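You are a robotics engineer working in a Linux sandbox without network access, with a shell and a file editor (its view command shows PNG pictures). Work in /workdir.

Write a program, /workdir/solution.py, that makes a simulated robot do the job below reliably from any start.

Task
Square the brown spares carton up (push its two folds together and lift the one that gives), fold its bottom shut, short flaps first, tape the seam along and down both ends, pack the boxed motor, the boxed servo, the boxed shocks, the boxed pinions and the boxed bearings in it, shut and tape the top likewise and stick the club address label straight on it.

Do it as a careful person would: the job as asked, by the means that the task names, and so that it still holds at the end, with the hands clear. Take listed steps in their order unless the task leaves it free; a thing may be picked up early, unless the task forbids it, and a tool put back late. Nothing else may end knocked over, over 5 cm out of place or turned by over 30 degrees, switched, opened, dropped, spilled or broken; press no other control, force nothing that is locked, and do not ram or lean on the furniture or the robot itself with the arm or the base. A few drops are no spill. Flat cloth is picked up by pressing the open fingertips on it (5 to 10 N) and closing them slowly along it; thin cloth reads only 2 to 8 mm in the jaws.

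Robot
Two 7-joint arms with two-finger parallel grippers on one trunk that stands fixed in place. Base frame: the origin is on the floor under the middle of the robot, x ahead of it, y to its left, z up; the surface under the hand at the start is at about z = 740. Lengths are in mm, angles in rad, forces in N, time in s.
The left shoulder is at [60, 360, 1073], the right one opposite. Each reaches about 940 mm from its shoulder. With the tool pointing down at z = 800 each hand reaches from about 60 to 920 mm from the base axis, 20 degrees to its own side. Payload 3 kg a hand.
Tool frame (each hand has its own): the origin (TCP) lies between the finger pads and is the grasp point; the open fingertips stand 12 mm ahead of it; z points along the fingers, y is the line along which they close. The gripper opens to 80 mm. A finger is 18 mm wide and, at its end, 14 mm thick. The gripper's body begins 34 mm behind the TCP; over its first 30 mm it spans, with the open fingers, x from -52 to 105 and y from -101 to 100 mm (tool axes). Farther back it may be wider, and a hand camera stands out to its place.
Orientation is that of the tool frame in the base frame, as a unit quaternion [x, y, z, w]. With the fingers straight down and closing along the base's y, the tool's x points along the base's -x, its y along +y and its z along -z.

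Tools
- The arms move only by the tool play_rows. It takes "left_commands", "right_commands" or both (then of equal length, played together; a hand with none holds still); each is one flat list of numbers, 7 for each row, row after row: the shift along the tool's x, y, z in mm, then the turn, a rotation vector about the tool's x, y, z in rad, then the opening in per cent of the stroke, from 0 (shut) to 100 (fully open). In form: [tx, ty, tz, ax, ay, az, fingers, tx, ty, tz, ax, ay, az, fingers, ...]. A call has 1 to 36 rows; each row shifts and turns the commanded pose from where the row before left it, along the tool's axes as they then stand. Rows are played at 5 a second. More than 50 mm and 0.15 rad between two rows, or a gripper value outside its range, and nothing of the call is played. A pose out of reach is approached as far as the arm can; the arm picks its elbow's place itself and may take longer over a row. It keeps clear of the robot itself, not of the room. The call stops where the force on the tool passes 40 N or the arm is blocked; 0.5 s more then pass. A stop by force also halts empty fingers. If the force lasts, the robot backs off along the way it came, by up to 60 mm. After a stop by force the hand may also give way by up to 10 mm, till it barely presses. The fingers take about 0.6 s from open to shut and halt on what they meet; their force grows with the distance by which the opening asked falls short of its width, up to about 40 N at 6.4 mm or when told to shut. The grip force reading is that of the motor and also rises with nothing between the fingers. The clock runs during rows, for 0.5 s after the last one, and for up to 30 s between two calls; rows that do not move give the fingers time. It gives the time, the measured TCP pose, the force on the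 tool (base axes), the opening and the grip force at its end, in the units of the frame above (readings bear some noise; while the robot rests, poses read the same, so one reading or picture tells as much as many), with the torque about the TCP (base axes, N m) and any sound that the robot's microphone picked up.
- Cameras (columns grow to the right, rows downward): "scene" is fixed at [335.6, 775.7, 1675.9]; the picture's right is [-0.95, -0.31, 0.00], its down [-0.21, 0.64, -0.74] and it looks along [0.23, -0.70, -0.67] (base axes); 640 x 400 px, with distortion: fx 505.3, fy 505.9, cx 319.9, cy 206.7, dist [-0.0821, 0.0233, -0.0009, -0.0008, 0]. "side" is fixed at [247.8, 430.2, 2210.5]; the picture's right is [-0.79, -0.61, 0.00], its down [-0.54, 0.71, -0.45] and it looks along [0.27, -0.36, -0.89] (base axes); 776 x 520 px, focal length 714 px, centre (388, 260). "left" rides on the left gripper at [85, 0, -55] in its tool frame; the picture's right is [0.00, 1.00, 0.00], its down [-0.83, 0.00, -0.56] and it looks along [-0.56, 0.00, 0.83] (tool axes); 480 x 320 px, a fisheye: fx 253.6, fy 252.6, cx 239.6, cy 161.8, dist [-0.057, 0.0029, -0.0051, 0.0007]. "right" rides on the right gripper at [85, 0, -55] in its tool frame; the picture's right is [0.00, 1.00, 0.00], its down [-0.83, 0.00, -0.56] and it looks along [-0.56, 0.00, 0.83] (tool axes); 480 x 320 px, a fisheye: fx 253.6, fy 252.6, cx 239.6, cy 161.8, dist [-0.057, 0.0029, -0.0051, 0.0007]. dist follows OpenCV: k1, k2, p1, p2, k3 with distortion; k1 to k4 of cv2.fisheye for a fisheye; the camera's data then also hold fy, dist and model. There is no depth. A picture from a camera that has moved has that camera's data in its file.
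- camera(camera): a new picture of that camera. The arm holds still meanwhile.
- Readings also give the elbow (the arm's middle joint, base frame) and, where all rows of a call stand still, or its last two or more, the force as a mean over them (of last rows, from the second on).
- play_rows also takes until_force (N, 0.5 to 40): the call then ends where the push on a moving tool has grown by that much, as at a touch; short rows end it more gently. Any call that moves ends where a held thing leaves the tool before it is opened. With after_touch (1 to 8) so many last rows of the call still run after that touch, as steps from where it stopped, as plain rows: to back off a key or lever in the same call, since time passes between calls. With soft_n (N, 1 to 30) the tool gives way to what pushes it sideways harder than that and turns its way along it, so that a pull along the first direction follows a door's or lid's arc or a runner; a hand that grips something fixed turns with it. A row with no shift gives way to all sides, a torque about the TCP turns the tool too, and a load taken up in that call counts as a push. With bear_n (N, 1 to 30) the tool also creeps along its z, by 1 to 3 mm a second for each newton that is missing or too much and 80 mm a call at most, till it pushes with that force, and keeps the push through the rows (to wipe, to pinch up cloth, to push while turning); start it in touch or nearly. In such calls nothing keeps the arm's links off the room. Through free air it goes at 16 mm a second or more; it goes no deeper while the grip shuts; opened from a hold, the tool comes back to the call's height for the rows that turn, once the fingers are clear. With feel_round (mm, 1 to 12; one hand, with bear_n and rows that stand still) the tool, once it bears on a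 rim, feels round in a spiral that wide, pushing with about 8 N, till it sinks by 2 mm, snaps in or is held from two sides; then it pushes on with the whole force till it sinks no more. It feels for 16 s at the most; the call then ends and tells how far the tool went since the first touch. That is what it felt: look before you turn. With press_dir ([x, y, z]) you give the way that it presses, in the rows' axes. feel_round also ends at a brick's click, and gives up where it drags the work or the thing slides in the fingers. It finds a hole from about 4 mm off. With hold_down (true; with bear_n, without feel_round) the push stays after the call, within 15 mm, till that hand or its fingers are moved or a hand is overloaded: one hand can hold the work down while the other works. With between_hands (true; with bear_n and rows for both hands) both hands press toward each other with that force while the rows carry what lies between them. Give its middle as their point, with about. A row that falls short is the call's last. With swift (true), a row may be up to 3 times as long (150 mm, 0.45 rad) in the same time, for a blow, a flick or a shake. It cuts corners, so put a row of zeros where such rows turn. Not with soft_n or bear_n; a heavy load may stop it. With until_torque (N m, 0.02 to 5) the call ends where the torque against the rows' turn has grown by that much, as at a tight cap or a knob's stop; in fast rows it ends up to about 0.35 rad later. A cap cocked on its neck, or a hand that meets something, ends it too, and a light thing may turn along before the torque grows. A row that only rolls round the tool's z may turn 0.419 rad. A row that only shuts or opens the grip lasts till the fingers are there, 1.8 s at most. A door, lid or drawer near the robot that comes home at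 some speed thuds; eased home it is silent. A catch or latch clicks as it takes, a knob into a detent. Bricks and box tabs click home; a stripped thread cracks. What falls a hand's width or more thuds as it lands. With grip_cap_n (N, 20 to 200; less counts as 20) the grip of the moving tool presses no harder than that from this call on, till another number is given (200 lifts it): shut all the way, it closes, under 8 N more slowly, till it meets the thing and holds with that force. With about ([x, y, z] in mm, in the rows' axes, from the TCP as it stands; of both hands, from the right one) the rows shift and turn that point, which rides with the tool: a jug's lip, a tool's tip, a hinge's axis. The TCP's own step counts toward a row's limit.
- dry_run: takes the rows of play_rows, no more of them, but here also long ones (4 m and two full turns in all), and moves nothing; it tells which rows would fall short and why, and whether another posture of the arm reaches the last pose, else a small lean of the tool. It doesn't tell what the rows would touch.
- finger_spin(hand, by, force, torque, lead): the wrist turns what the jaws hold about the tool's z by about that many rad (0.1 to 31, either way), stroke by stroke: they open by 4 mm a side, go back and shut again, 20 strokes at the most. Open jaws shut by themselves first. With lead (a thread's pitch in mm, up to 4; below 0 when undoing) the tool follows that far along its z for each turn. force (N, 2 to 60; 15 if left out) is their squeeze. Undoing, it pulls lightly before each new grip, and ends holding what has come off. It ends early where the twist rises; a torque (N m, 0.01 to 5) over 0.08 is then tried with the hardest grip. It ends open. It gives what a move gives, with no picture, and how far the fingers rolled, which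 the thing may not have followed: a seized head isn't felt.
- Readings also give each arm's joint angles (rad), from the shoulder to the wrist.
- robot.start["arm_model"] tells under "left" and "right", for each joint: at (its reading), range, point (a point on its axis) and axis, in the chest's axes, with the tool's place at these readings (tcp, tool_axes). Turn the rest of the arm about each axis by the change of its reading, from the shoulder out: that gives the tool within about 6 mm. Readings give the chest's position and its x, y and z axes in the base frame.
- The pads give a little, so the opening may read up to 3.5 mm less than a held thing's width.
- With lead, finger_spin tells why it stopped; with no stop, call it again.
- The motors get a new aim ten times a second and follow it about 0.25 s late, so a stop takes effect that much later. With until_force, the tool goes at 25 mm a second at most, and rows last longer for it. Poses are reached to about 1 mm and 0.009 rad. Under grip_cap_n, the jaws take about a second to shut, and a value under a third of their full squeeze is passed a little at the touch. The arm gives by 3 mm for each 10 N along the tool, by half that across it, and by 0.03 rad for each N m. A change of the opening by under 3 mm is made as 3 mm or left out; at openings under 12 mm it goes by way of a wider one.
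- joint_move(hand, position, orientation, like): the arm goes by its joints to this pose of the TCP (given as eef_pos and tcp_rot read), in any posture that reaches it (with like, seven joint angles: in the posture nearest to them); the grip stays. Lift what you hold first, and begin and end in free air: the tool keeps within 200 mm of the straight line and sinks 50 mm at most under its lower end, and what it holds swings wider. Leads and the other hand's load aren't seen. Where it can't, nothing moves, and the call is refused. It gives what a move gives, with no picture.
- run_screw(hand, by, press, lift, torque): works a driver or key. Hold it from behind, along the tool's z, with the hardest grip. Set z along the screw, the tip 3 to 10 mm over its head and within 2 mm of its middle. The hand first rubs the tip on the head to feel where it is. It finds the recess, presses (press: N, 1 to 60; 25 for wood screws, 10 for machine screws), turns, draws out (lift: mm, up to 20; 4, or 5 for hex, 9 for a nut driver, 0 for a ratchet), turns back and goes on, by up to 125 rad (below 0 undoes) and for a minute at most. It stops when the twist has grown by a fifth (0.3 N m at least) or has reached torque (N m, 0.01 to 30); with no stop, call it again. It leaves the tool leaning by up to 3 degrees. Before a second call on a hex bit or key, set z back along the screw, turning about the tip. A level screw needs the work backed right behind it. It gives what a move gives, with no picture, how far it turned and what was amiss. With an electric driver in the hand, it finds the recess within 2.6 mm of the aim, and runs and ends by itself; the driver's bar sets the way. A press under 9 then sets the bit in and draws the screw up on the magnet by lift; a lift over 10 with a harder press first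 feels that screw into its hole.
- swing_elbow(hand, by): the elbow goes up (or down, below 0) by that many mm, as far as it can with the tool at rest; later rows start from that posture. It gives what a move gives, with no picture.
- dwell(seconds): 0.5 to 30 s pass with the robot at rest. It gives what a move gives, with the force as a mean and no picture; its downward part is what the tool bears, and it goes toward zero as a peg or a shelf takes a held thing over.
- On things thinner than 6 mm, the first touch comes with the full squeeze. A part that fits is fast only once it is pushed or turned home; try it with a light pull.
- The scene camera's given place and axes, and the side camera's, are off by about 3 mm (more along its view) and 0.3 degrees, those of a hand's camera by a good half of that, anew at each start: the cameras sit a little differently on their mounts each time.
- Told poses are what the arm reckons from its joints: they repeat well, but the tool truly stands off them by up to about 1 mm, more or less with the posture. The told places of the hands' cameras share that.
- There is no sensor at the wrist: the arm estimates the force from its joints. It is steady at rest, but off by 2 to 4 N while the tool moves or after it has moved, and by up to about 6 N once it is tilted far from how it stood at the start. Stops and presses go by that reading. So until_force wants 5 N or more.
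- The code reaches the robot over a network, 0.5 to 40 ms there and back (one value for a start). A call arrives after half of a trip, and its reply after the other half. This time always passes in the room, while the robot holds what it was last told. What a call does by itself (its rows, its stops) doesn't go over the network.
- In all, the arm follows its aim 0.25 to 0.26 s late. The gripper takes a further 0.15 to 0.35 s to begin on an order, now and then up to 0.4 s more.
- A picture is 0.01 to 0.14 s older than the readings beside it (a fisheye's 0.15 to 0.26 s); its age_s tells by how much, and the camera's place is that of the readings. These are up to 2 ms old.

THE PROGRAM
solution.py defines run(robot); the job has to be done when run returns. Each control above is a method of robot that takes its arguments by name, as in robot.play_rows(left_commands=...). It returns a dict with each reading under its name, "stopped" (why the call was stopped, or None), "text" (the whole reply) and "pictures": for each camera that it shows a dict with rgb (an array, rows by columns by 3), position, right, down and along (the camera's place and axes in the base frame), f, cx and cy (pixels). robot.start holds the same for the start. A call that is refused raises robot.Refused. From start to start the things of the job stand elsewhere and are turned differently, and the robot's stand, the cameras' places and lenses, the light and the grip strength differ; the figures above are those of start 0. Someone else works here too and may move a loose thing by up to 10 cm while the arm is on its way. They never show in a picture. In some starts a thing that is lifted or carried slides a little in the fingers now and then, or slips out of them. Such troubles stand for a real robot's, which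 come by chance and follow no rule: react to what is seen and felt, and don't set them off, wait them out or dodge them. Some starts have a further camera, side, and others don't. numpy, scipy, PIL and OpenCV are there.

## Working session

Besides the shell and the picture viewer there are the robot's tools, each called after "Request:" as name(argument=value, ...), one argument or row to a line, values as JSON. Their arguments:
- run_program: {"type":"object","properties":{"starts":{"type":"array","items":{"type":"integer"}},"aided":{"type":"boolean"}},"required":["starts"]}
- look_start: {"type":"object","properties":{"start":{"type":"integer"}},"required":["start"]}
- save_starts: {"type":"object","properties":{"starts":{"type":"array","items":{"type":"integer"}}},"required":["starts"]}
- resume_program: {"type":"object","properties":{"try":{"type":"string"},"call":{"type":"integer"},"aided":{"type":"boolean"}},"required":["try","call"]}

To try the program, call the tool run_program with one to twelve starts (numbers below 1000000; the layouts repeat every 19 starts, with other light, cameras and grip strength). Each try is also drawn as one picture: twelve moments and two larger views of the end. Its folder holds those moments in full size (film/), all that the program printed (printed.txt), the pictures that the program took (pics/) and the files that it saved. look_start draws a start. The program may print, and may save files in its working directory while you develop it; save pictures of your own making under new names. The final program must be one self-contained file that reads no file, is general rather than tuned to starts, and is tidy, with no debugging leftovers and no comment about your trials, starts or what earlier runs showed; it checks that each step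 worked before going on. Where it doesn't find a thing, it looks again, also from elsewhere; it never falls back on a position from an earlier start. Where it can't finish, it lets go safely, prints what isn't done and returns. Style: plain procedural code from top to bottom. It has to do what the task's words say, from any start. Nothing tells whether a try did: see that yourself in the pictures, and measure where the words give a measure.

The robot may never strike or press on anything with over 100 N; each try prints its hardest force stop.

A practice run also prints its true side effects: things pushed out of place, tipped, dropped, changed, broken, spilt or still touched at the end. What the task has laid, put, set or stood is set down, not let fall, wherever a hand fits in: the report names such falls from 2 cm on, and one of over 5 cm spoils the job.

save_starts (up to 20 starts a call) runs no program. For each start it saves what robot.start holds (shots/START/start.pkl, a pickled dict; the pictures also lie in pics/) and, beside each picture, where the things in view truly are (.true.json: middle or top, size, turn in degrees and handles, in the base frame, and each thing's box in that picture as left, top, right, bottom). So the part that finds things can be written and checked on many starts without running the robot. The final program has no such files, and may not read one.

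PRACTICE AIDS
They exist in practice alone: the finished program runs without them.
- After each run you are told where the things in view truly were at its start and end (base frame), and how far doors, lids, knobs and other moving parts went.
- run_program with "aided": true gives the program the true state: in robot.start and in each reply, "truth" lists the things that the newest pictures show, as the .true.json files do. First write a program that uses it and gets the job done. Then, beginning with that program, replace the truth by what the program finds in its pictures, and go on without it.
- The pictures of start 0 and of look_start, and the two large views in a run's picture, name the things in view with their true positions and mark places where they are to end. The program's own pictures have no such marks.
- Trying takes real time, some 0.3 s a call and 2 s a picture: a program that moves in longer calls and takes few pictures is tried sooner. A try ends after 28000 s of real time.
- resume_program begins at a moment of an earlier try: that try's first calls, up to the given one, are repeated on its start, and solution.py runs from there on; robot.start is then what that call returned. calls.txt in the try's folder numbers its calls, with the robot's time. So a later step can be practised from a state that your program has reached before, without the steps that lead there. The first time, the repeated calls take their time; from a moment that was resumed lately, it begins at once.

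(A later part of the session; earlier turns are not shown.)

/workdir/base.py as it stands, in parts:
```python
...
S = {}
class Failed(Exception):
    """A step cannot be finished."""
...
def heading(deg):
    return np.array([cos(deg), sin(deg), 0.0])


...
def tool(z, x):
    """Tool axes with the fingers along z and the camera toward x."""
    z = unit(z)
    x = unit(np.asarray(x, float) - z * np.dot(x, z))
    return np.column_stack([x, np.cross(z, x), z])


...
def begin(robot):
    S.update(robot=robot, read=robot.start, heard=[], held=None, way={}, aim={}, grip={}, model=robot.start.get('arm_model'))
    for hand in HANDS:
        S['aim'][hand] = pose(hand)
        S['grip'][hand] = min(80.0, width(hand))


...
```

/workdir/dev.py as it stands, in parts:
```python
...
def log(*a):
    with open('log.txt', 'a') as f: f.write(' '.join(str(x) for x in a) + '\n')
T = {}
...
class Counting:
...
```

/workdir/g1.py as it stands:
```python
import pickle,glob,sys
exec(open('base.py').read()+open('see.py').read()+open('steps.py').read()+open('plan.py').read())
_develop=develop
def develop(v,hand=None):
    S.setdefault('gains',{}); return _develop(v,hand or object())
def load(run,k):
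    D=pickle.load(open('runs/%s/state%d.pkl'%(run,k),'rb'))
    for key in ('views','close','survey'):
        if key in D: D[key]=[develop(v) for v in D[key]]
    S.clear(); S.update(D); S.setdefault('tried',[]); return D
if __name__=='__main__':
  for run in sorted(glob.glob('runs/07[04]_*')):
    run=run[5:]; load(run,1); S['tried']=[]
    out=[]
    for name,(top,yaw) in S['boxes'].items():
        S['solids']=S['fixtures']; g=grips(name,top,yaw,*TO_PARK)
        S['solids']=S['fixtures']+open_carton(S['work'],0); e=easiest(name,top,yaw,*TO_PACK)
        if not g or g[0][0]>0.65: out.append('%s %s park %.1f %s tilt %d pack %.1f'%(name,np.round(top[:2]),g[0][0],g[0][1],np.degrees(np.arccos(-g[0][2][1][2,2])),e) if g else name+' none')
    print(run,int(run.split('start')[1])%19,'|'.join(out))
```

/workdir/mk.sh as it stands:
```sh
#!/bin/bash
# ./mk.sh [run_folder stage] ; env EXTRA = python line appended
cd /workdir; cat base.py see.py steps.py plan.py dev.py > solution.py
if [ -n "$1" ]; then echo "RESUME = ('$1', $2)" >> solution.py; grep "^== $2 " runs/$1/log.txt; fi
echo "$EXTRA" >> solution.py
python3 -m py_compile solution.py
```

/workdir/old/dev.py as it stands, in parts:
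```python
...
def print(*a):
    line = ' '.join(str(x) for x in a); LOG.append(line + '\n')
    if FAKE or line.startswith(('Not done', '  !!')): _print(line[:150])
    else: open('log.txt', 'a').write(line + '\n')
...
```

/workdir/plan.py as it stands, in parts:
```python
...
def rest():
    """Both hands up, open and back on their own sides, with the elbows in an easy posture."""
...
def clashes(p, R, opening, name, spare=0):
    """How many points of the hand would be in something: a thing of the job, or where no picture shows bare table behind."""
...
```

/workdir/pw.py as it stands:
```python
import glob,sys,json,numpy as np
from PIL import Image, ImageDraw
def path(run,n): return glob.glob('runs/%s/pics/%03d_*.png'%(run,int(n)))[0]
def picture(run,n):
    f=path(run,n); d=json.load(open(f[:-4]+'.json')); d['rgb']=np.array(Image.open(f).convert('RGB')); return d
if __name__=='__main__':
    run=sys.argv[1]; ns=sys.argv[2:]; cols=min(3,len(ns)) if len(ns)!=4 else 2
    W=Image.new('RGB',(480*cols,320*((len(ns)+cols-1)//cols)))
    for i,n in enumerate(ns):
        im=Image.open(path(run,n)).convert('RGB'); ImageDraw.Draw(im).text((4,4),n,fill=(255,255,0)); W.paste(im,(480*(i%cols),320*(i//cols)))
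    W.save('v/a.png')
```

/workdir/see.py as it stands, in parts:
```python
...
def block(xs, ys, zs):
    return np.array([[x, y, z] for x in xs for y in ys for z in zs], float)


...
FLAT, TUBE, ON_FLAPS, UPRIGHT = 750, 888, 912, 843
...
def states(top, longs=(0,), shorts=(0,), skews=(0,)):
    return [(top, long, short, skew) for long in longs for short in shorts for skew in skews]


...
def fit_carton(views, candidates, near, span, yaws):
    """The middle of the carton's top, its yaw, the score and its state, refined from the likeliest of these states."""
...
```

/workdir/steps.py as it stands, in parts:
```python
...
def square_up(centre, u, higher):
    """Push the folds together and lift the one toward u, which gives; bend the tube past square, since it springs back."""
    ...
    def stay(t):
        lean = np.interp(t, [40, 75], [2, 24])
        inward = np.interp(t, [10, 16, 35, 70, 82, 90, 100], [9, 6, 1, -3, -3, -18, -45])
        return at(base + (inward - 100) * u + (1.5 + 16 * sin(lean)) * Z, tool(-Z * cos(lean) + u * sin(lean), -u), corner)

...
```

Request:
resume_program(
  try="107_start225",
  call=116,
  aided=true,
)

```text
start 225: the program ran to its end; ended at 281 s after 17 calls; force stops 0; side effects: none; picture: runs/108_start225/film.png
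truly, at the start (base frame, mm): brown spares carton middle [601.0, -69.0, 742.0], turned -77.0 degrees; boxed motor middle [566.0, 165.0, 760.0], turned -83.0 degrees; brown spares carton inside top [557.0, -79.0, 813.0], turned -77.0 degrees; boxed servo middle [479.0, 73.0, 753.0], turned 162.0 degrees; boxed shocks middle [441.0, 202.0, 751.0], turned -61.0 degrees; boxed pinions middle [582.0, 81.0, 750.0], turned -78.0 degrees; boxed bearings middle [648.0, 80.0, 752.0], turned 15.0 degrees; club address label middle [807.0, 199.0, 815.0], turned -101.0 degrees; brown spares carton back bottom flap middle [547.0, -224.0, 751.0], turned to 0.0 degrees (shut 90.0, open 0.0); brown spares carton right bottom flap middle [557.0, -253.0, 744.0], turned to -0.0 degrees (shut 90.0, open 0.0); brown spares carton back wall middle [631.0, -206.0, 751.0], turned to 178.0 degrees (shut 90.0, open 0.0); brown spares carton front bottom flap middle [517.0, -88.0, 742.0], turned to 0.0 degrees (shut 90.0, open 0.0); brown spares carton right wall middle [638.0, -235.0, 744.0], turned to 2.0 degrees (shut 90.0, open 0.0); rear left buggy wheel middle [533.0, 415.0, 802.0], turned to -0.0 degrees (shut 0.0, open 360.0); brown spares carton left bottom flap middle [514.0, -57.0, 748.0], turned to 0.0 degrees (shut 90.0, open 0.0); long stick pack middle [578.0, 319.0, 752.0], turned 0.0 degrees
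truly, at the end (base frame, mm): brown spares carton middle [544.0, -72.0, 742.0], turned -90.0 degrees; boxed motor middle [331.0, 132.0, 760.0], turned 178.0 degrees; brown spares carton inside top [500.0, -72.0, 813.0], turned -90.0 degrees; boxed servo middle [480.0, 323.0, 765.0], turned -133.0 degrees; boxed shocks middle [455.0, 229.0, 751.0], turned 180.0 degrees; boxed pinions middle [388.0, 267.0, 750.0], turned 3.0 degrees; boxed bearings middle [400.0, 325.0, 752.0], turned -90.0 degrees; club address label middle [807.0, 199.0, 815.0], turned -101.0 degrees; brown spares carton back wall middle [544.0, -69.0, 885.0], turned to 88.8 degrees (shut 90.0, open 0.0); brown spares carton right wall middle [544.0, -173.0, 814.0], turned to 91.2 degrees (shut 90.0, open 0.0); brown spares carton back bottom flap middle [458.0, -69.0, 885.0], turned to 0.0 degrees (shut 90.0, open 0.0); brown spares carton right bottom flap middle [462.0, -173.0, 814.0], turned to 0.0 degrees (shut 90.0, open 0.0); brown spares carton back top flap middle [631.0, -69.0, 885.0], turned to 0.0 degrees (shut 90.0, open 0.0); brown spares carton right top flap middle [627.0, -173.0, 814.0], turned to 0.0 degrees (shut 90.0, open 0.0); blue battery strap middle [598.0, 255.0, 747.0], turned 0.0 degrees; long stick pack middle [578.0, 319.0, 752.0], turned 0.0 degrees
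truly, parts that move: brown spares carton back bottom flap turns from 90 (shut) to 0 (open) degrees: 0 at the start, 0 to 0 on the way, 0 at the end; brown spares carton right bottom flap turns from 90 (shut) to 0 (open) degrees: -0 at the start, -0 to -0 on the way, 0 at the end; brown spares carton back wall turns from 90 (shut) to 0 (open) degrees: 178 at the start, 45.7 to 178 on the way, 88.8 at the end; brown spares carton front bottom flap turns from 90 (shut) to 0 (open) degrees: 0 at the start, 0 to 0.1 on the way, 0.1 at the end; brown spares carton right wall turns from 90 (shut) to 0 (open) degrees: 2 at the start, 2 to 134.3 on the way, 91.2 at the end; rear left buggy wheel turns from 0 (shut) to 360 (open) degrees: -0 at the start, -0 to -0 on the way, -0 at the end; brown spares carton left bottom flap turns from 90 (shut) to 0 (open) degrees: 0 at the start, 0 to 0 on the way, -0 at the end; brown spares carton left wall turns from 90 (shut) to 0 (open) degrees: 2 at the start, 2 to 134.3 on the way, 91.2 at the end
```

```bash
cd /workdir; cat runs/108_start225/log.txt | cut -c1-220; grep -h "square_up:2[0-9]\|square_up:3[0-1]" runs/09[0-9]_*/log.txt | grep "square_up:30\|square_up:29" | head -70 | cut -c1-120 | awk '{print $2,$3,$5}' | paste - - - -; cat > h15.py <<'E'
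from g1 import *
from g1 import _develop
from pw import picture,path
run='107_start225'
S.update(gains={})
def V(n): return _develop(picture(run,n),'left' if 'left' in path(run,n) else 'right')
V(4),V(5)
print(fit_carton([V(144),V(145)],states(FLAT),np.array([540,-65,750.]),110,-90+np.arange(-12,13,3.)))
E
python3 h15.py
```

```text
 1 run:4 L-1,0,-2 w79.6 R0,0,-1 w79.9 C[544,-63,742] y-90 t0 rw=2 
* carton [ 542. -133.  750.] -90.0 17.11 (750, 0, 0, 0) err (array([-2., -0.,  0.]), np.float64(0.0)) 1.2s
 4 rest:6 L1,-1,-3 w79.6 R0,-1,-1 w79.9 rw=2 
 5 around:2 L0,0,-3 w47.5 R0,-1,0 w47.9 rw=2 
 6 square_up:20 L1,0,-3 w47.5 R0,0,-1 w47.9 rw=2 
 7 square_up:21 L1,0,-2 w47.5 R0,1,-1 w47.9 rw=2 
 8 square_up:22 L0,0,-1 w47.5 R1,1,-1 w47.9 rw=2 
 9 squeeze:3 L-1,17,2 w47.9 R0,-17,-1 w47.9 rw=2 
 10 <lambda>:0 L0,4,-1 w47.9 R0,-4,-1 w47.9 rw=35 
 11 <lambda>:0 L2,-2,-1 w47.5 R-3,1,21 w47.9 rw=99 
 12 square_up:31 L1,-2,-3 w47.5 R-3,2,21 w47.9 rw=99 
 13 square_up:32 L1,-1,-3 w47.5 R1,0,3 w48.2 rw=134 
 14 square_up:33 L1,-2,-3 w47.5 R0,0,3 w47.9 rw=134 
 15 square_up:34 L1,-1,-3 w47.5 R-1,2,3 w48.2 rw=124 
 16 square_up:35 L1,-1,-3 w47.5 R0,0,4 w47.9 rw=95 
 17 square_up:36 L1,-1,-3 w47.5 R0,-1,-1 w47.9 rw=91 
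square_up:29 L2,0,1 R1,0,-1	square_up:29 L2,0,-1 R0,0,-2	square_up:29 L0,-1,-1 R0,-3,2	square_up:29 L0,-1,2 R-1,1,-1
square_up:29 L-1,2,2 R0,-2,0	square_up:29 L-3,1,0 R-1,-2,-1	square_up:29 L0,0,3 R1,0,1	square_up:29 L1,0,0 R-1,-1,-2
square_up:29 L1,-1,0 R0,0,-1	square_up:29 L1,-1,-2 R0,1,-2	square_up:29 L0,-2,0 R0,-1,-1	square_up:29 L0,0,-1 R0,0,-2
square_up:29 L1,0,0 R0,0,-1	square_up:29 L-1,0,0 R-1,-1,0	square_up:29 L-1,1,0 R0,1,1	square_up:29 L-2,1,-1 R0,2,0
square_up:29 L-1,-1,-1 R1,-1,-1	square_up:29 L2,-1,-1 R0,0,0	square_up:29 L0,1,-2 R0,2,0	square_up:29 L0,0,0 R2,0,0
square_up:29 L-1,2,0 R0,1,0	square_up:29 L-2,0,-2 R1,0,-1	square_up:29 L1,-2,2 R-1,-1,-1	square_up:29 L-2,-1,0 R0,0,0
square_up:29 L-2,-1,1 R1,-1,-1	square_up:29 L-2,-1,-2 R2,-1,0	square_up:29 L0,2,0 R2,0,0	square_up:29 L0,-2,2 R1,-1,0
square_up:29 L1,1,-1 R-1,0,0	square_up:29 L-1,1,-2 R0,0,-1	square_up:29 L0,1,1 R-2,-1,0	square_up:29 L-2,0,1 R-1,0,0
square_up:29 L-1,-2,1 R0,0,-2	square_up:29 L0,1,-1 R0,1,0	square_up:29 L-1,1,-3 R0,1,1	square_up:29 L-1,1,3 R2,0,16
square_up:30 L-1,1,4 R1,2,4	square_up:29 L0,-1,-2 R-6,2,29	square_up:30 L0,-1,-2 R1,0,3	square_up:29 L1,0,-1 R-4,1,20
square_up:30 L0,0,0 R-1,-1,2	square_up:29 L0,-2,0 R-1,1,24	square_up:30 L0,-1,0 R2,0,2	square_up:29 L-1,0,0 R-1,0,19
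square_up:30 L0,0,0 R0,-1,2	square_up:29 L-1,0,-1 R-3,1,22	square_up:30 L0,0,0 R1,0,3	square_up:29 L-2,0,-2 R-4,-1,22
square_up:30 L-1,-2,-2 R0,0,2	square_up:30 L-1,-2,0 R-1,-1,22	square_up:30 L0,-1,-3 R0,0,20	square_up:30 L1,-2,1 R-4,2,19
square_up:30 L0,-2,0 R-3,0,27	square_up:30 L-1,-2,2 R-2,0,15	square_up:30 L0,0,0 R-3,0,21	square_up:30 L0,0,-1 R0,1,26
square_up:30 L1,-4,-1 R0,-1,13	square_up:30 L1,0,0 R-6,4,21	square_up:30 L-3,-2,0 R-3,1,20	square_up:30 L3,0,-3 R-4,-1,21
square_up:30 L0,1,0 R-1,-3,16			
(array([ 542.5, -133. ,  750. ]), np.float64(-90.0), 17.421615600585938, (750, 0, 0, 0))
```

```bash
cd /workdir; grep -h "<lambda>:0" runs/09[0-9]_*/log.txt runs/08[0-9]_*/log.txt | grep -i "rw=\(9\|10\|8\)\|!!" | awk '{print $5}' | cut -d, -f3 | sort -n | uniq -c | tr '\n' ';'; cat > sq.py <<'E'
_move = move
def move(left=None, right=None, **o):
    if isinstance(right, list) and isinstance(left, list) and len(right) > 25:
        for k in range(0, len(right), 3): _move(left[k:k+3], right[k:k+3], **o)
        raise Failed('done')
    return _move(left, right, **o)
def run(robot):
    robot = Counting(robot); begin(robot)
    S.update(work=np.array([558, -70, 0]), parked=[], tried=[], views=[], gains={}, goal=np.array([540,-65,750.]))
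    rest()
    try: square_up(np.array([542.5,-133,750.]), heading(-90), 0)
    except (Missed, Failed) as e:
        log('MISSED', e)
E
cat base.py see.py steps.py plan.py dev.py sq.py > solution.py; python3 -m py_compile solution.py
```

```text
      1 20;      1 22;      2 23;      1 26;      1 27;
```

Request:
resume_program(
  try="107_start225",
  call=116,
  aided=true,
)

```text
start 225: the program ran to its end; ended at 255 s after 18 calls; force stops 0; side effects: spares carton right is still touched; picture: runs/109_start225/film.png
truly, at the start (base frame, mm): brown spares carton middle [601.0, -69.0, 742.0], turned -77.0 degrees; boxed motor middle [566.0, 165.0, 760.0], turned -83.0 degrees; brown spares carton inside top [557.0, -79.0, 813.0], turned -77.0 degrees; boxed servo middle [479.0, 73.0, 753.0], turned 162.0 degrees; boxed shocks middle [441.0, 202.0, 751.0], turned -61.0 degrees; boxed pinions middle [582.0, 81.0, 750.0], turned -78.0 degrees; boxed bearings middle [648.0, 80.0, 752.0], turned 15.0 degrees; club address label middle [807.0, 199.0, 815.0], turned -101.0 degrees; brown spares carton back bottom flap middle [547.0, -224.0, 751.0], turned to 0.0 degrees (shut 90.0, open 0.0); brown spares carton right bottom flap middle [557.0, -253.0, 744.0], turned to -0.0 degrees (shut 90.0, open 0.0); brown spares carton back wall middle [631.0, -206.0, 751.0], turned to 178.0 degrees (shut 90.0, open 0.0); brown spares carton front bottom flap middle [517.0, -88.0, 742.0], turned to 0.0 degrees (shut 90.0, open 0.0); brown spares carton right wall middle [638.0, -235.0, 744.0], turned to 2.0 degrees (shut 90.0, open 0.0); rear left buggy wheel middle [533.0, 415.0, 802.0], turned to -0.0 degrees (shut 0.0, open 360.0);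 brown spares carton left bottom flap middle [514.0, -57.0, 748.0], turned to 0.0 degrees (shut 90.0, open 0.0); long stick pack middle [578.0, 319.0, 752.0], turned 0.0 degrees
truly, at the end (base frame, mm): brown spares carton middle [545.0, -60.0, 742.0], turned -90.0 degrees; boxed motor middle [331.0, 132.0, 760.0], turned 178.0 degrees; brown spares carton inside top [500.0, -60.0, 813.0], turned -90.0 degrees; boxed servo middle [480.0, 323.0, 765.0], turned -133.0 degrees; boxed shocks middle [455.0, 229.0, 751.0], turned 180.0 degrees; boxed pinions middle [388.0, 267.0, 750.0], turned 3.0 degrees; boxed bearings middle [400.0, 325.0, 752.0], turned -90.0 degrees; club address label middle [807.0, 199.0, 815.0], turned -101.0 degrees; brown spares carton left wall middle [544.0, 53.0, 813.0], turned to 98.6 degrees (shut 90.0, open 0.0); brown spares carton right wall middle [546.0, -151.0, 813.0], turned to 98.6 degrees (shut 90.0, open 0.0); brown spares carton left bottom flap middle [462.0, 52.0, 813.0], turned to 0.0 degrees (shut 90.0, open 0.0); brown spares carton left top flap middle [626.0, 53.0, 813.0], turned to 0.3 degrees (shut 90.0, open 0.0); brown spares carton back wall middle [545.0, -39.0, 884.0], turned to 81.4 degrees (shut 90.0, open 0.0); brown spares carton right bottom flap middle [463.0, -152.0, 813.0], turned to 0.0 degrees (shut 90.0, open 0.0); brown spares carton right top flap middle [628.0, -150.0, 813.0], turned to 0.0 degrees (shut 90.0, open 0.0); brown spares carton back bottom flap middle [458.0, -39.0, 884.0], turned to 0.0 degrees (shut 90.0, open 0.0)
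truly, parts that move: brown spares carton back bottom flap turns from 90 (shut) to 0 (open) degrees: 0 at the start, 0 to 0 on the way, 0 at the end; brown spares carton right bottom flap turns from 90 (shut) to 0 (open) degrees: -0 at the start, -0 to -0 on the way, 0 at the end; brown spares carton back wall turns from 90 (shut) to 0 (open) degrees: 178 at the start, 81.4 to 178 on the way, 81.4 at the end; brown spares carton front bottom flap turns from 90 (shut) to 0 (open) degrees: 0 at the start, 0 to 0 on the way, 0 at the end; brown spares carton right wall turns from 90 (shut) to 0 (open) degrees: 2 at the start, 2 to 98.6 on the way, 98.6 at the end; rear left buggy wheel turns from 0 (shut) to 360 (open) degrees: -0 at the start, -0 to -0 on the way, -0 at the end; brown spares carton left bottom flap turns from 90 (shut) to 0 (open) degrees: 0 at the start, 0 to 0 on the way, 0 at the end; brown spares carton left wall turns from 90 (shut) to 0 (open) degrees: 2 at the start, 2 to 98.6 on the way, 98.6 at the end
```

```bash
cd /workdir; cat runs/109_start225/log.txt | cut -c1-220
```

```text
 1 rest:6 L1,0,-2 w79.6 R0,0,0 w79.9 C[544,-63,742] y-90 t0 rw=2 
 2 around:2 L0,0,-2 w47.5 R0,0,-2 w47.9 C[544,-63,742] y-90 t0 rw=2 
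 3 square_up:20 L-1,1,-1 w47.5 R-1,1,0 w47.9 C[544,-63,742] y-90 t0 rw=2 
 4 square_up:21 L1,-1,-1 w47.5 R-1,0,0 w47.9 C[544,-63,742] y-90 t0 rw=2 
 5 square_up:22 L2,0,-2 w47.5 R0,-1,-1 w47.9 C[544,-63,742] y-90 t0 rw=2 
 6 squeeze:3 L0,18,2 w47.5 R0,-19,-1 w47.9 C[545,-63,742] y-90 t0 rw=2 
 7 <lambda>:0 L0,4,-1 w47.5 R0,-5,-1 w47.9 C[544,-63,742] y-90 t0 rw=36 
 8 <lambda>:0 L1,4,-2 w47.5 R0,-5,0 w47.9 C[545,-63,742] y-90 t0 rw=40 
 9 <lambda>:0 L0,3,-3 w47.5 R0,-4,0 w47.9 C[544,-62,742] y-90 t0 rw=46 
 10 <lambda>:0 L1,3,-4 w47.9 R-1,-3,0 w48.2 C[544,-62,743] y-90 t0 rw=52 
 11 <lambda>:0 L0,3,-4 w47.9 R-1,-3,0 w47.9 C[545,-61,743] y-90 t1 rw=58 
 12 <lambda>:0 L0,2,-4 w47.9 R-2,-4,2 w48.2 C[544,-61,744] y-90 t1 rw=64 
 13 <lambda>:0 L1,2,-3 w47.9 R-2,-5,2 w47.9 C[544,-60,744] y-90 t2 rw=70 
 14 <lambda>:0 L0,4,-4 w47.5 R-2,-7,10 w47.9 C[544,-60,745] y-90 t2 rw=76 
 15 <lambda>:0 L0,13,-4 w47.5 R-6,-14,20 w47.9 C[545,-60,745] y-90 t2 rw=81 
 16 <lambda>:0 L2,5,-4 w47.5 R-4,-7,22 w47.9 C[545,-60,745] y-90 t2 rw=88 
 17 <lambda>:0 L0,-2,-2 w47.5 R-4,-2,22 w47.9 C[545,-60,742] y-90 t0 rw=92 
 18 <lambda>:0 L0,-2,-1 w47.5 R-3,0,21 w47.9 C[545,-60,742] y-90 t0 rw=99 
MISSED done
```

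```bash
cd /workdir; sed -i 's/np.interp(t, \[10, 16, 35, 70, 82, 90, 100\], \[9, 6, 1, -3, -3, -18, -45\])/np.interp(t, [10, 16, 35, 70, 75, 90, 100], [9, 6, 1, -3, -3, -21, -45])/' steps.py; grep -n "35, 70, 75" steps.py; sed -i 's/range(0, len(right), 3): _move(left\[k:k+3\], right\[k:k+3\], \*\*o)/[0]+list(range(15, len(right), 2)): _move(left[k:k+(2 if k else 15)], right[k:k+(2 if k else 15)], **o)/' sq.py; cat base.py see.py steps.py plan.py dev.py sq.py > solution.py; python3 -m py_compile solution.py
```

```text
82:        inward = np.interp(t, [10, 16, 35, 70, 75, 90, 100], [9, 6, 1, -3, -3, -21, -45])
```

Request:
resume_program(
  try="107_start225",
  call=116,
  aided=true,
)

```text
start 225: the program ran to its end; ended at 256 s after 17 calls; force stops 0; side effects: spares carton right is still touched; picture: runs/110_start225/film.png
truly, at the start (base frame, mm): brown spares carton middle [601.0, -69.0, 742.0], turned -77.0 degrees; boxed motor middle [566.0, 165.0, 760.0], turned -83.0 degrees; brown spares carton inside top [557.0, -79.0, 813.0], turned -77.0 degrees; boxed servo middle [479.0, 73.0, 753.0], turned 162.0 degrees; boxed shocks middle [441.0, 202.0, 751.0], turned -61.0 degrees; boxed pinions middle [582.0, 81.0, 750.0], turned -78.0 degrees; boxed bearings middle [648.0, 80.0, 752.0], turned 15.0 degrees; club address label middle [807.0, 199.0, 815.0], turned -101.0 degrees; brown spares carton back bottom flap middle [547.0, -224.0, 751.0], turned to 0.0 degrees (shut 90.0, open 0.0); brown spares carton right bottom flap middle [557.0, -253.0, 744.0], turned to -0.0 degrees (shut 90.0, open 0.0); brown spares carton back wall middle [631.0, -206.0, 751.0], turned to 178.0 degrees (shut 90.0, open 0.0); brown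 spares carton front bottom flap middle [517.0, -88.0, 742.0], turned to 0.0 degrees (shut 90.0, open 0.0); brown spares carton right wall middle [638.0, -235.0, 744.0], turned to 2.0 degrees (shut 90.0, open 0.0); rear left buggy wheel middle [533.0, 415.0, 802.0], turned to -0.0 degrees (shut 0.0, open 360.0); brown spares carton left bottom flap middle [514.0, -57.0, 748.0], turned to 0.0 degrees (shut 90.0, open 0.0); long stick pack middle [578.0, 319.0, 752.0], turned 0.0 degrees
truly, at the end (base frame, mm): brown spares carton middle [546.0, -57.0, 742.0], turned -90.0 degrees; boxed motor middle [331.0, 132.0, 760.0], turned 178.0 degrees; brown spares carton inside top [501.0, -57.0, 813.0], turned -90.0 degrees; boxed servo middle [480.0, 323.0, 765.0], turned -133.0 degrees; boxed shocks middle [455.0, 229.0, 751.0], turned 180.0 degrees; boxed pinions middle [388.0, 267.0, 750.0], turned 3.0 degrees; boxed bearings middle [400.0, 325.0, 752.0], turned -90.0 degrees; club address label middle [807.0, 199.0, 815.0], turned -101.0 degrees; brown spares carton left wall middle [545.0, 54.0, 813.0], turned to 97.1 degrees (shut 90.0, open 0.0); brown spares carton right wall middle [547.0, -150.0, 813.0], turned to 97.1 degrees (shut 90.0, open 0.0); brown spares carton left bottom flap middle [463.0, 53.0, 813.0], turned to 0.0 degrees (shut 90.0, open 0.0); brown spares carton left top flap middle [627.0, 54.0, 813.0], turned to 0.3 degrees (shut 90.0, open 0.0); brown spares carton back wall middle [546.0, -39.0, 884.0], turned to 82.9 degrees (shut 90.0, open 0.0); brown spares carton right bottom flap middle [464.0, -150.0, 813.0], turned to 0.0 degrees (shut 90.0, open 0.0); brown spares carton right top flap middle [629.0, -149.0, 813.0], turned to 0.0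 degrees (shut 90.0, open 0.0); brown spares carton back bottom flap middle [459.0, -40.0, 884.0], turned to 0.0 degrees (shut 90.0, open 0.0)
truly, parts that move: brown spares carton back bottom flap turns from 90 (shut) to 0 (open) degrees: 0 at the start, 0 to 0 on the way, 0 at the end; brown spares carton right bottom flap turns from 90 (shut) to 0 (open) degrees: -0 at the start, -0 to -0 on the way, 0 at the end; brown spares carton back wall turns from 90 (shut) to 0 (open) degrees: 178 at the start, 82.9 to 178 on the way, 82.9 at the end; brown spares carton front bottom flap turns from 90 (shut) to 0 (open) degrees: 0 at the start, 0 to 0 on the way, 0 at the end; brown spares carton right wall turns from 90 (shut) to 0 (open) degrees: 2 at the start, 2 to 97.1 on the way, 97.1 at the end; rear left buggy wheel turns from 0 (shut) to 360 (open) degrees: -0 at the start, -0 to -0 on the way, -0 at the end; brown spares carton left bottom flap turns from 90 (shut) to 0 (open) degrees: 0 at the start, 0 to 0 on the way, 0 at the end; brown spares carton left wall turns from 90 (shut) to 0 (open) degrees: 2 at the start, 2 to 97.1 on the way, 97.1 at the end
```

```bash
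cd /workdir; cat runs/110_start225/log.txt | cut -c1-220
```

```text
 1 rest:6 L1,0,-2 w79.6 R0,1,0 w79.9 C[544,-63,742] y-90 t0 rw=2 
 2 around:2 L0,1,-2 w47.5 R0,0,-2 w47.9 C[544,-63,742] y-90 t0 rw=2 
 3 square_up:20 L0,1,-2 w47.5 R-1,0,0 w47.9 C[544,-63,742] y-90 t0 rw=2 
 4 square_up:21 L2,0,-2 w47.5 R0,1,0 w47.9 C[544,-63,742] y-90 t0 rw=2 
 5 square_up:22 L2,0,-2 w47.5 R0,-1,-1 w47.9 C[544,-63,742] y-90 t0 rw=2 
 6 squeeze:3 L0,18,2 w47.9 R1,-17,0 w48.2 C[545,-63,742] y-90 t0 rw=2 
 7 <lambda>:0 L2,5,-2 w47.9 R0,-5,-1 w47.9 C[544,-63,742] y-90 t0 rw=36 
 8 <lambda>:0 L0,2,-4 w47.9 R0,-2,0 w48.2 C[544,-61,744] y-90 t1 rw=64 
 9 <lambda>:0 L0,2,-3 w47.9 R0,-2,0 w48.2 C[544,-60,744] y-90 t1 rw=68 
 10 <lambda>:0 L0,1,-4 w47.9 R-2,-3,4 w48.2 C[545,-60,745] y-90 t2 rw=72 
 11 <lambda>:0 L-2,1,-2 w47.9 R-3,-5,9 w48.2 C[545,-59,745] y-90 t2 rw=76 
 12 <lambda>:0 L-1,-2,-1 w47.5 R-3,-6,17 w48.2 C[546,-57,742] y-90 t0 rw=78 
 13 <lambda>:0 L-1,-1,-1 w47.5 R-4,-6,20 w48.2 C[546,-57,742] y-90 t0 rw=81 
 14 <lambda>:0 L-1,0,-2 w47.5 R-3,-6,19 w48.2 C[546,-57,742] y-90 t0 rw=85 
 15 <lambda>:0 L0,-2,-2 w47.5 R-3,-3,20 w48.2 C[546,-57,742] y-90 t0 rw=89 
 16 <lambda>:0 L0,-2,-2 w47.5 R-4,-2,22 w48.2 C[546,-57,742] y-90 t0 rw=93 
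 17 <lambda>:0 L0,-2,-3 w47.5 R-2,0,20 w47.9 C[546,-57,742] y-90 t0 rw=97 
MISSED done
```

```bash
cd /workdir; sed -i 's/\[10, 16, 35, 70, 75, 90, 100\], \[9, 6, 1, -3, -3, -21, -45\]/[10, 16, 35, 70, 77, 90, 100], [9, 6, 1, -3, -3, -20, -45]/' steps.py; cat >> dev.py <<'E'
_put = put
def put(hand, p, R):
    log('* put', hand, np.round(p), 'tilt', round(np.degrees(np.arccos(-R[2, 2]))), 'cam', round(np.degrees(np.arctan2(R[1, 0], R[0, 0]))), 'clash', clashes(p, R, 80, ''))
    _put(hand, p, R)
    log('* boxes', [(n[6:], t['centre'], t['tilt']) for n, t in T.items() if n.startswith('boxed')])
E
EXTRA='STOP=3' ./mk.sh
```

```text
(no output)
```

Request:
run_program(
  starts=[227,225],
  aided=true,
)

```text
start 227: the program ran to its end; ended at 322 s after 143 calls; force stops 0; side effects: none; picture: runs/111_start227/film.png
truly, at the start (base frame, mm): boxed motor middle [468.0, 131.0, 760.0], turned 0.0 degrees; brown spares carton inside top [603.0, -23.0, 813.0], turned -163.0 degrees; boxed servo middle [573.0, 121.0, 753.0], turned -104.0 degrees; boxed shocks middle [772.0, 62.0, 751.0], turned -119.0 degrees; boxed pinions middle [649.0, 137.0, 750.0], turned 96.0 degrees; boxed bearings middle [832.0, -40.0, 752.0], turned 56.0 degrees; club address label middle [871.0, 142.0, 815.0], turned -91.0 degrees; brown spares carton back top flap middle [507.0, -189.0, 751.0], turned to 0.0 degrees (shut 90.0, open 0.0); blue battery strap middle [648.0, 255.0, 747.0], turned 0.0 degrees; long stick pack middle [628.0, 319.0, 752.0], turned 0.0 degrees; rear left buggy wheel middle [583.0, 415.0, 802.0], turned to -0.0 degrees (shut 0.0, open 360.0); brown spares carton right top flap middle [477.0, -194.0, 744.0], turned to -0.0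 degrees (shut 90.0, open 0.0); brown spares carton left bottom flap middle [621.0, 22.0, 748.0], turned to 0.0 degrees (shut 90.0, open 0.0); brown spares carton front bottom flap middle [591.0, 17.0, 742.0], turned to 0.0 degrees (shut 90.0, open 0.0); red tape gun middle [713.0, -347.0, 769.0], turned 3.0 degrees; brown spares carton front top flap middle [641.0, -149.0, 742.0], turned to 0.0 degrees (shut 90.0, open 0.0)
truly, at the end (base frame, mm): brown spares carton middle [540.0, -31.0, 742.0], turned -90.0 degrees; boxed motor middle [455.0, 267.0, 760.0], turned 2.0 degrees; brown spares carton inside top [496.0, -30.0, 813.0], turned -90.0 degrees; boxed servo middle [381.0, 140.0, 753.0], turned -180.0 degrees; boxed shocks middle [455.0, 360.0, 751.0], turned 180.0 degrees; boxed pinions middle [521.0, 320.0, 750.0], turned -90.0 degrees; boxed bearings middle [491.0, 450.0, 752.0], turned 90.0 degrees; club address label middle [871.0, 142.0, 815.0], turned -91.0 degrees; brown spares carton left bottom flap middle [459.0, 72.0, 814.0], turned to 0.3 degrees (shut 90.0, open 0.0); brown spares carton left wall middle [541.0, 71.0, 814.0], turned to 90.0 degrees (shut 90.0, open 0.0); brown spares carton back bottom flap middle [454.0, -30.0, 885.0], turned to 0.0 degrees (shut 90.0, open 0.0); brown spares carton back wall middle [540.0, -30.0, 885.0], turned to 90.0 degrees (shut 90.0, open 0.0); brown spares carton left top flap middle [623.0, 71.0, 814.0], turned to -0.0 degrees (shut 90.0, open 0.0); brown spares carton back top flap middle [627.0, -31.0, 885.0], turned to 0.4 degrees (shut 90.0, open 0.0); brown spares carton right bottom flap middle [457.0, -132.0, 813.0], turned to 0.0 degrees (shut 90.0, open 0.0); brown spares carton right wall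 middle [540.0, -132.0, 814.0], turned to 90.0 degrees (shut 90.0, open 0.0)
truly, parts that move: brown spares carton back top flap turns from 90 (shut) to 0 (open) degrees: 0 at the start, 0 to 0.5 on the way, 0.4 at the end; rear left buggy wheel turns from 0 (shut) to 360 (open) degrees: -0 at the start, -0 to -0 on the way, -0 at the end; brown spares carton right top flap turns from 90 (shut) to 0 (open) degrees: -0 at the start, -0 to -0 on the way, 0 at the end; brown spares carton left bottom flap turns from 90 (shut) to 0 (open) degrees: 0 at the start, 0 to 0.4 on the way, 0.3 at the end; brown spares carton front bottom flap turns from 90 (shut) to 0 (open) degrees: 0 at the start, 0 to 0.1 on the way, 0.1 at the end; brown spares carton front top flap turns from 90 (shut) to 0 (open) degrees: 0 at the start, 0 to 0.2 on the way, 0.2 at the end; brown spares carton left top flap turns from 90 (shut) to 0 (open) degrees: 0 at the start, 0 to 0 on the way, -0 at the end; brown spares carton back wall turns from 90 (shut) to 0 (open) degrees: 178 at the start, 46.6 to 178 on the way, 90 at the end

start 225: the program ran to its end; ended at 179 s after 99 calls; force stops 0; side effects: spare pinions box was dropped, not set down; boxed pinions was let fall 9 cm into its place; picture: runs/111_start225/film.png
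truly, at the start (base frame, mm): brown spares carton middle [601.0, -69.0, 742.0], turned -77.0 degrees; boxed motor middle [566.0, 165.0, 760.0], turned -83.0 degrees; brown spares carton inside top [557.0, -79.0, 813.0], turned -77.0 degrees; boxed servo middle [479.0, 73.0, 753.0], turned 162.0 degrees; boxed shocks middle [441.0, 202.0, 751.0], turned -61.0 degrees; boxed pinions middle [582.0, 81.0, 750.0], turned -78.0 degrees; boxed bearings middle [648.0, 80.0, 752.0], turned 15.0 degrees; club address label middle [807.0, 199.0, 815.0], turned -101.0 degrees; brown spares carton back bottom flap middle [547.0, -224.0, 751.0], turned to 0.0 degrees (shut 90.0, open 0.0); brown spares carton right bottom flap middle [557.0, -253.0, 744.0], turned to -0.0 degrees (shut 90.0, open 0.0); brown spares carton back wall middle [631.0, -206.0, 751.0], turned to 178.0 degrees (shut 90.0, open 0.0); brown spares carton front bottom flap middle [517.0, -88.0, 742.0], turned to 0.0 degrees (shut 90.0, open 0.0); brown spares carton right wall middle [638.0, -235.0, 744.0], turned to 2.0 degrees (shut 90.0, open 0.0); rear left buggy wheel middle [533.0, 415.0, 802.0], turned to -0.0 degrees (shut 0.0, open 360.0); brown spares carton left bottom flap middle [514.0, -57.0, 748.0], turned to 0.0 degrees (shut 90.0, open 0.0); long stick pack middle [578.0, 319.0, 752.0], turned 0.0 degrees
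truly, at the end (base frame, mm): brown spares carton middle [601.0, -68.0, 742.0], turned -77.0 degrees; boxed motor middle [449.0, 410.0, 760.0], turned 0.0 degrees; brown spares carton inside top [557.0, -78.0, 813.0], turned -77.0 degrees; boxed servo middle [521.0, 120.0, 753.0], turned 162.0 degrees; boxed shocks middle [441.0, 202.0, 751.0], turned -61.0 degrees; boxed pinions middle [566.0, 84.0, 750.0], turned -70.0 degrees; boxed bearings middle [423.0, 333.0, 752.0], turned 45.0 degrees; club address label middle [807.0, 199.0, 815.0], turned -101.0 degrees; rear left buggy wheel middle [533.0, 415.0, 802.0], turned to -0.0 degrees (shut 0.0, open 360.0); long stick pack middle [578.0, 319.0, 752.0], turned 0.0 degrees; blue battery strap middle [598.0, 255.0, 747.0], turned 0.0 degrees; yellow capped oil middle [586.0, -532.0, 791.0], turned -90.0 degrees; brown spares carton right bottom flap middle [558.0, -252.0, 744.0], turned to -0.0 degrees (shut 90.0, open 0.0); brown spares carton back bottom flap middle [547.0, -223.0, 751.0], turned to 0.0 degrees (shut 90.0, open 0.0); red tape gun middle [668.0, -383.0, 769.0], turned 10.0 degrees; blue capped oil middle [586.0, -588.0, 791.0], turned -90.0 degrees
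truly, parts that move: brown spares carton back bottom flap turns from 90 (shut) to 0 (open) degrees: 0 at the start, 0 to 0 on the way, 0 at the end; brown spares carton right bottom flap turns from 90 (shut) to 0 (open) degrees: -0 at the start, -0 to -0 on the way, -0 at the end; brown spares carton back wall turns from 90 (shut) to 0 (open) degrees: 178 at the start, 178 to 178 on the way, 178 at the end; brown spares carton front bottom flap turns from 90 (shut) to 0 (open) degrees: 0 at the start, 0 to 0 on the way, -0 at the end; brown spares carton right wall turns from 90 (shut) to 0 (open) degrees: 2 at the start, 2 to 2 on the way, 2 at the end; rear left buggy wheel turns from 0 (shut) to 360 (open) degrees: -0 at the start, -0 to -0 on the way, -0 at the end; brown spares carton left bottom flap turns from 90 (shut) to 0 (open) degrees: 0 at the start, 0 to 0 on the way, 0 at the end; brown spares carton left wall turns from 90 (shut) to 0 (open) degrees: 2 at the start, 2 to 2 on the way, 2 at the end
solution.py:1693: RuntimeWarning: invalid value encountered in arccos
  log('* put', hand, np.round(p), 'tilt', round(np.degrees(np.arccos(-R[2, 2]))), 'cam', round(np.degrees(np.arctan2(R[1, 0], R[0, 0]))), 'clash', clashes(p, R, 80, ''))
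Stopped: cannot convert float NaN to integer. Not done: make room, square the carton up, stand it bottom up, open the bottom flaps, fold the bottom, tape the bottom, turn the carton over, open the top flaps, pack the boxes, fold the top, tape the top, stick the label on.
```

```bash
cd /workdir; for s in 227 225; do echo == $s; grep "^\*\|!!\|lambda" runs/111_start$s/log.txt | cut -c1-250; done
```

```text
== 227
* boxed motor [464. 129.] -1 0.87 [] err (array([-4., -2.]), -1)
* boxed servo [573. 117.] 77 0.85 [] err (array([-0., -4.]), 1)
* boxed shocks [770.  62.] 61 0.87 [] err (array([-2.,  0.]), 0)
* boxed pinions [648. 138.] 8 0.7 [] err (array([-1.,  1.]), 2)
* boxed bearings [831. -40.] 148 0.65 [] err (array([-1.,  0.]), 2)
* red tape gun [ 714. -348.] 4 0.88 [1] err (array([ 1., -1.]), 1)
* club address label [867. 144.] -1 0.83 [] err (array([-4.,  2.]), 0)
* carton [548. -86. 750.] -163.0 9.84 (750, 0, 0, 0) err None 12.3s
* boxed pinions [649. 138.] 6 0.86 [] err (array([0., 1.]), 0)
* hover pick left [649. 138. 758.] tilt 0 cam 6 clash 0
* put left [520. 320. 758.] tilt 0 cam 180 clash 0
* boxes [('motor', [468.0, 131.0, 760.0], 0), ('servo', [573.0, 121.0, 753.0], 0), ('shocks', [772.0, 62.0, 751.0], 0), ('pinions', [521.0, 320.0, 750.0], 0), ('bearings', [832.0, -40.0, 752.0], 0)]
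* boxed motor [465. 127.] 0 0.93 [] err (array([-3., -4.]), 0)
* hover pick left [465. 127. 770.] tilt 14 cam 0 clash 0
* put left [450. 270. 770.] tilt 14 cam 0 clash 0
* boxes [('motor', [454.0, 270.0, 760.0], 0), ('servo', [573.0, 121.0, 753.0], 0), ('shocks', [772.0, 62.0, 751.0], 0), ('pinions', [521.0, 320.0, 750.0], 0), ('bearings', [832.0, -40.0, 752.0], 0)]
* boxed servo [575. 122.] 77 0.91 [] err (array([2., 1.]), 1)
* hover pick left [575. 122. 758.] tilt 0 cam 77 clash 1
* put left [380. 140. 758.] tilt 0 cam 0 clash 0
* boxes [('motor', [454.0, 270.0, 760.0], 0), ('servo', [381.0, 140.0, 753.0], 0), ('shocks', [772.0, 62.0, 751.0], 0), ('pinions', [521.0, 320.0, 750.0], 0), ('bearings', [832.0, -40.0, 752.0], 0)]
* boxed shocks [773.  58.] 61 0.95 [] err (array([ 1., -4.]), 0)
* hover pick left [773.  58. 758.] tilt 14 cam -119 clash 1
* put left [450. 360. 758.] tilt 14 cam 180 clash 0
* boxes [('motor', [455.0, 267.0, 760.0], 0), ('servo', [381.0, 140.0, 753.0], 0), ('shocks', [455.0, 360.0, 751.0], 0), ('pinions', [521.0, 320.0, 750.0], 0), ('bearings', [832.0, -40.0, 752.0], 0)]
* boxed bearings [834. -40.] 147 0.77 [] err (array([ 2., -0.]), 1)
* hover slide left [835. -50. 782.] tilt 36 cam -171 clash 7
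 77 drag:3 L-1,1,-2 w0.0 R-2,1,-1 w80.1 C[616,-66,742] y-163 t0 !! stopped in row 24 (left hand): the force on the tool changed by as much as was asked; the commanded pose now lies on the row's line, as far along as the tool got
* boxed bearings [754. -14.] 147 0.84 [] err (array([-4., -2.]), 1)
* hover pick left [754. -14. 758.] tilt 14 cam 147 clash 0
* put left [490. 450. 758.] tilt 14 cam 180 clash 0
 94 put:6 L-1,1,-1 w39.5 R-1,1,-1 w80.1 C[616,-66,742] y-163 t0 !! stopped in row 5 (left hand): the force on the tool changed by as much as was asked; the commanded pose now lies on the row's line, as far along as the tool got
* boxes [('motor', [455.0, 267.0, 760.0], 0), ('servo', [381.0, 140.0, 753.0], 0), ('shocks', [455.0, 360.0, 751.0], 0), ('pinions', [521.0, 320.0, 750.0], 0), ('bearings', [491.0, 450.0, 752.0], 0)]
* carton [548. -86. 750.] -163.0 14.62 (750, 0, 0, 0) err (array([-1.,  0.,  0.]), np.float64(0.0)) 1.0s
* carton [540. -93. 750.] -105.0 17.61 (750, 0, 0, 0) err (array([-10.,  -6.,   0.]), np.float64(58.0)) 1.0s
* carton [539. -94. 750.] -90.5 21.91 (750, 0, 0, 0) err (array([-3., -1.,  0.]), np.float64(-0.5)) 1.2s
 130 <lambda>:0 L0,5,-1 w47.9 R-2,-4,1 w47.6 C[541,-25,742] y-90 t0 rw=36 
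 131 <lambda>:0 L0,0,-2 w47.9 R-2,3,20 w47.6 C[542,-22,742] y-90 t0 rw=99 
* carton [538. -29. 888.] -90.0 31.73 (888, 0, 0, -2) err (array([-2.,  2.,  0.]), np.float64(0.0)) 2.5s
== 225
* boxed motor [565. 163.] 92 0.87 [] err (array([-1., -2.]), -4)
* boxed servo [473.  68.] 161 0.82 [] err (array([-6., -5.]), -1)
* boxed shocks [435. 199.] 119 0.88 [] err (array([-6., -3.]), 0)
* boxed pinions [582.  77.] 104 0.76 [] err (array([ 0., -4.]), 2)
* boxed bearings [647.  77.] 112 0.67 [] err (array([-1., -3.]), 7)
* red tape gun [ 668. -387.] 11 0.8 [1] err (array([-0., -4.]), 1)
* club address label [806. 203.] -11 0.9 [] err (array([-1.,  4.]), 0)
* carton [ 613. -140.  750.] -78.0 14.64 (750, 0, 0, 0) err (array([-4., -2.,  0.]), np.float64(-1.0)) 12.0s
* boxed bearings [643.  77.] 101 0.81 [] err (array([-5., -3.]), -4)
* hover pick left [643.  77. 758.] tilt 0 cam -169 clash 0
* put left [420. 330. 758.] tilt 0 cam -135 clash 0
 23 put:6 L1,1,-2 w31.3 R0,0,-1 w79.9 C[601,-68,742] y-77 t0 !! stopped in row 5 (left hand): the force on the tool changed by as much as was asked; the commanded pose now lies on the row's line, as far along as the tool got
* boxes [('motor', [566.0, 165.0, 760.0], 0), ('servo', [479.0, 73.0, 753.0], 0), ('shocks', [441.0, 202.0, 751.0], 0), ('pinions', [582.0, 81.0, 750.0], 0), ('bearings', [423.0, 333.0, 752.0], 0)]
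* boxed motor [561. 164.] 97 0.92 [] err (array([-5., -1.]), 0)
* hover pick left [561. 164. 770.] tilt 14 cam 97 clash 0
* put left [450. 410. 770.] tilt 14 cam -180 clash 0
* boxes [('motor', [449.0, 410.0, 760.0], 0), ('servo', [479.0, 73.0, 753.0], 0), ('shocks', [441.0, 202.0, 751.0], 0), ('pinions', [582.0, 81.0, 750.0], 0), ('bearings', [423.0, 333.0, 752.0], 0)]
* boxed servo [478.  76.] 162 0.91 [] err (array([-1.,  3.]), 0)
* hover pick left [478.  76. 758.] tilt 14 cam 162 clash 2
 47 pick:5 L0,-1,0 w73.8 R-2,0,0 w79.9 C[601,-68,742] y-77 t0 !! stopped in row 10 (left hand): the force on the tool changed by as much as was asked; the commanded pose now lies on the row's line, as far along as the tool got
* MISSED park something is under the fingers
* boxed pinions [580.  85.] 12 0.86 [] err (array([-2.,  4.]), 0)
* hover pick left [580.  85. 758.] tilt 0 cam 102 clash 0
 61 pick:9 L1,-1,-2 w0.0 R-1,0,-1 w79.9  !! stopped in row 5 (left hand): the held thing left the tool; the commanded pose is now the measured one
* MISSED park stopped in row 5 (left hand): the held thing left the tool; the commanded pose is now the measured o
* boxed servo [521. 124.] 163 0.87 [] err (array([-0.,  3.]), -1)
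* MISSED park the box has moved
* boxed pinions [564.  86.] 21 0.82 [] err (array([-2.,  2.]), 1)
* MISSED park the box has moved
* boxed servo [518. 121.] 162 0.81 [] err (array([-3., -0.]), -2)
* hover pick left [518. 121. 758.] tilt 0 cam 162 clash 0
* FAILED ValueError('cannot convert float NaN to integer')
* put left [518. 121. 758.] tilt 0 cam 162 clash 140
* boxes [('motor', [449.0, 410.0, 760.0], 0), ('servo', [521.0, 120.0, 753.0], 0), ('shocks', [441.0, 202.0, 751.0], 0), ('pinions', [566.0, 84.0, 750.0], 0), ('bearings', [423.0, 333.0, 752.0], 0)]
```

```bash
cd /workdir; sed -i 's/np.arccos(-R\[2, 2\])/np.arccos(min(1, -R[2, 2]))/g' dev.py; ls runs/111_start227/*.pkl | grep state; ls runs/107_start227/pics/*left.png | xargs -n1 basename | tr '\n' ' '; cat > h16.py <<'E'
from g1 import *
from pw import picture,path
import json
run='107_start227'
for f in sorted(glob.glob('runs/%s/pics/*left.json'%run)):
    d=json.load(open(f)); along,down=np.array(d['along']),np.array(d['down'])
    R=tool(0.827*along-0.562*down,-0.562*along-0.827*down); p=np.array(d['position'])-R@[85,0,-55]
    if p[2]<960:
        g=p+170*R[:,2]
        body=g+np.vstack([block(np.linspace(-27,27,5),np.linspace(-101,101,21),(-34,-50,-70,-90)),block(np.linspace(-52,105,17),(-23,0,23),(-44,-60))])@R.T
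        w=body-[583,415,802]; dist=np.hypot(np.maximum(0,abs(w[:,0])-20),np.maximum(0,np.hypot(w[:,1],w[:,2])-43))
        print(f[-13:-5],np.round(g),'tilt',round(np.degrees(np.arccos(min(1,-R[2,2])))),'z',np.round(R[:,2],2),'cam',round(np.degrees(np.arctan2(R[1,0],R[0,0]))),'gap %.0f'%dist.min(),np.round((body[dist.argmin()]-g)@R))
E
python3 h16.py
```

```text
runs/111_start227/state0.pkl
runs/111_start227/state1.pkl
runs/111_start227/state2.pkl
000_left.png 004_left.png 009_left.png 017_left.png 035_left.png 055_left.png 074_left.png 092_left.png 108_left.png 124_left.png 137_left.png 149_left.png 171_left.png 187_left.png 199_left.png 211_left.png 229_left.png 242_left.png 324_left.png 344_left.png 357_left.png 374_left.png 380_left.png 395_left.png 401_left.png 416_left.png 422_left.png 437_left.png 445_left.png 460_left.png 467_left.png 481_left.png 498_left.png 512_left.png 589_left.png 600_left.png 608_left.png 631_left.png 017_left [648. 137. 758.] tilt 0 z [-0.  0. -1.] cam 8 gap 138 [ -13. -101.  -50.]
035_left [464. 128. 771.] tilt 14 z [-0.24  0.01 -0.97] cam 179 gap 156 [-27. 101. -50.]
055_left [573. 116. 758.] tilt 0 z [-0. -0. -1.] cam -13 gap 151 [ -27. -101.  -50.]
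074_left [770.  62. 760.] tilt 0 z [-0.  0. -1.] cam -119 gap 254 [-27. 101. -34.]
092_left [834. -38. 759.] tilt 28 z [ 0.4  -0.25 -0.88] cam -31 gap 368 [ -27. -101.  -90.]
108_left [758. -13. 757.] tilt 14 z [ 0.2  -0.13 -0.97] cam 147 gap 311 [105.  23. -60.]
380_left [433. 281. 778.] tilt 1 z [ 0.01  0.   -1.  ] cam 135 gap 56 [-27. 101. -34.]
401_left [383. 140. 766.] tilt 0 z [ 0.01 -0.   -1.  ] cam 0 gap 201 [  27. -101.  -34.]
422_left [462. 380. 757.] tilt 0 z [ 0.01 -0.   -1.  ] cam -180 gap 50 [-52.   0. -44.]
445_left [520. 319. 758.] tilt 0 z [ 0.  0. -1.] cam 179 gap 15 [-27. 101. -34.]
467_left [521. 480. 759.] tilt 0 z [ 0.  0. -1.] cam 180 gap 0 [-52. -23. -44.]
600_left [861. 144. 832.] tilt 45 z [ 0.71 -0.01 -0.71] cam 89 gap 234 [  27. -101.  -90.]
```

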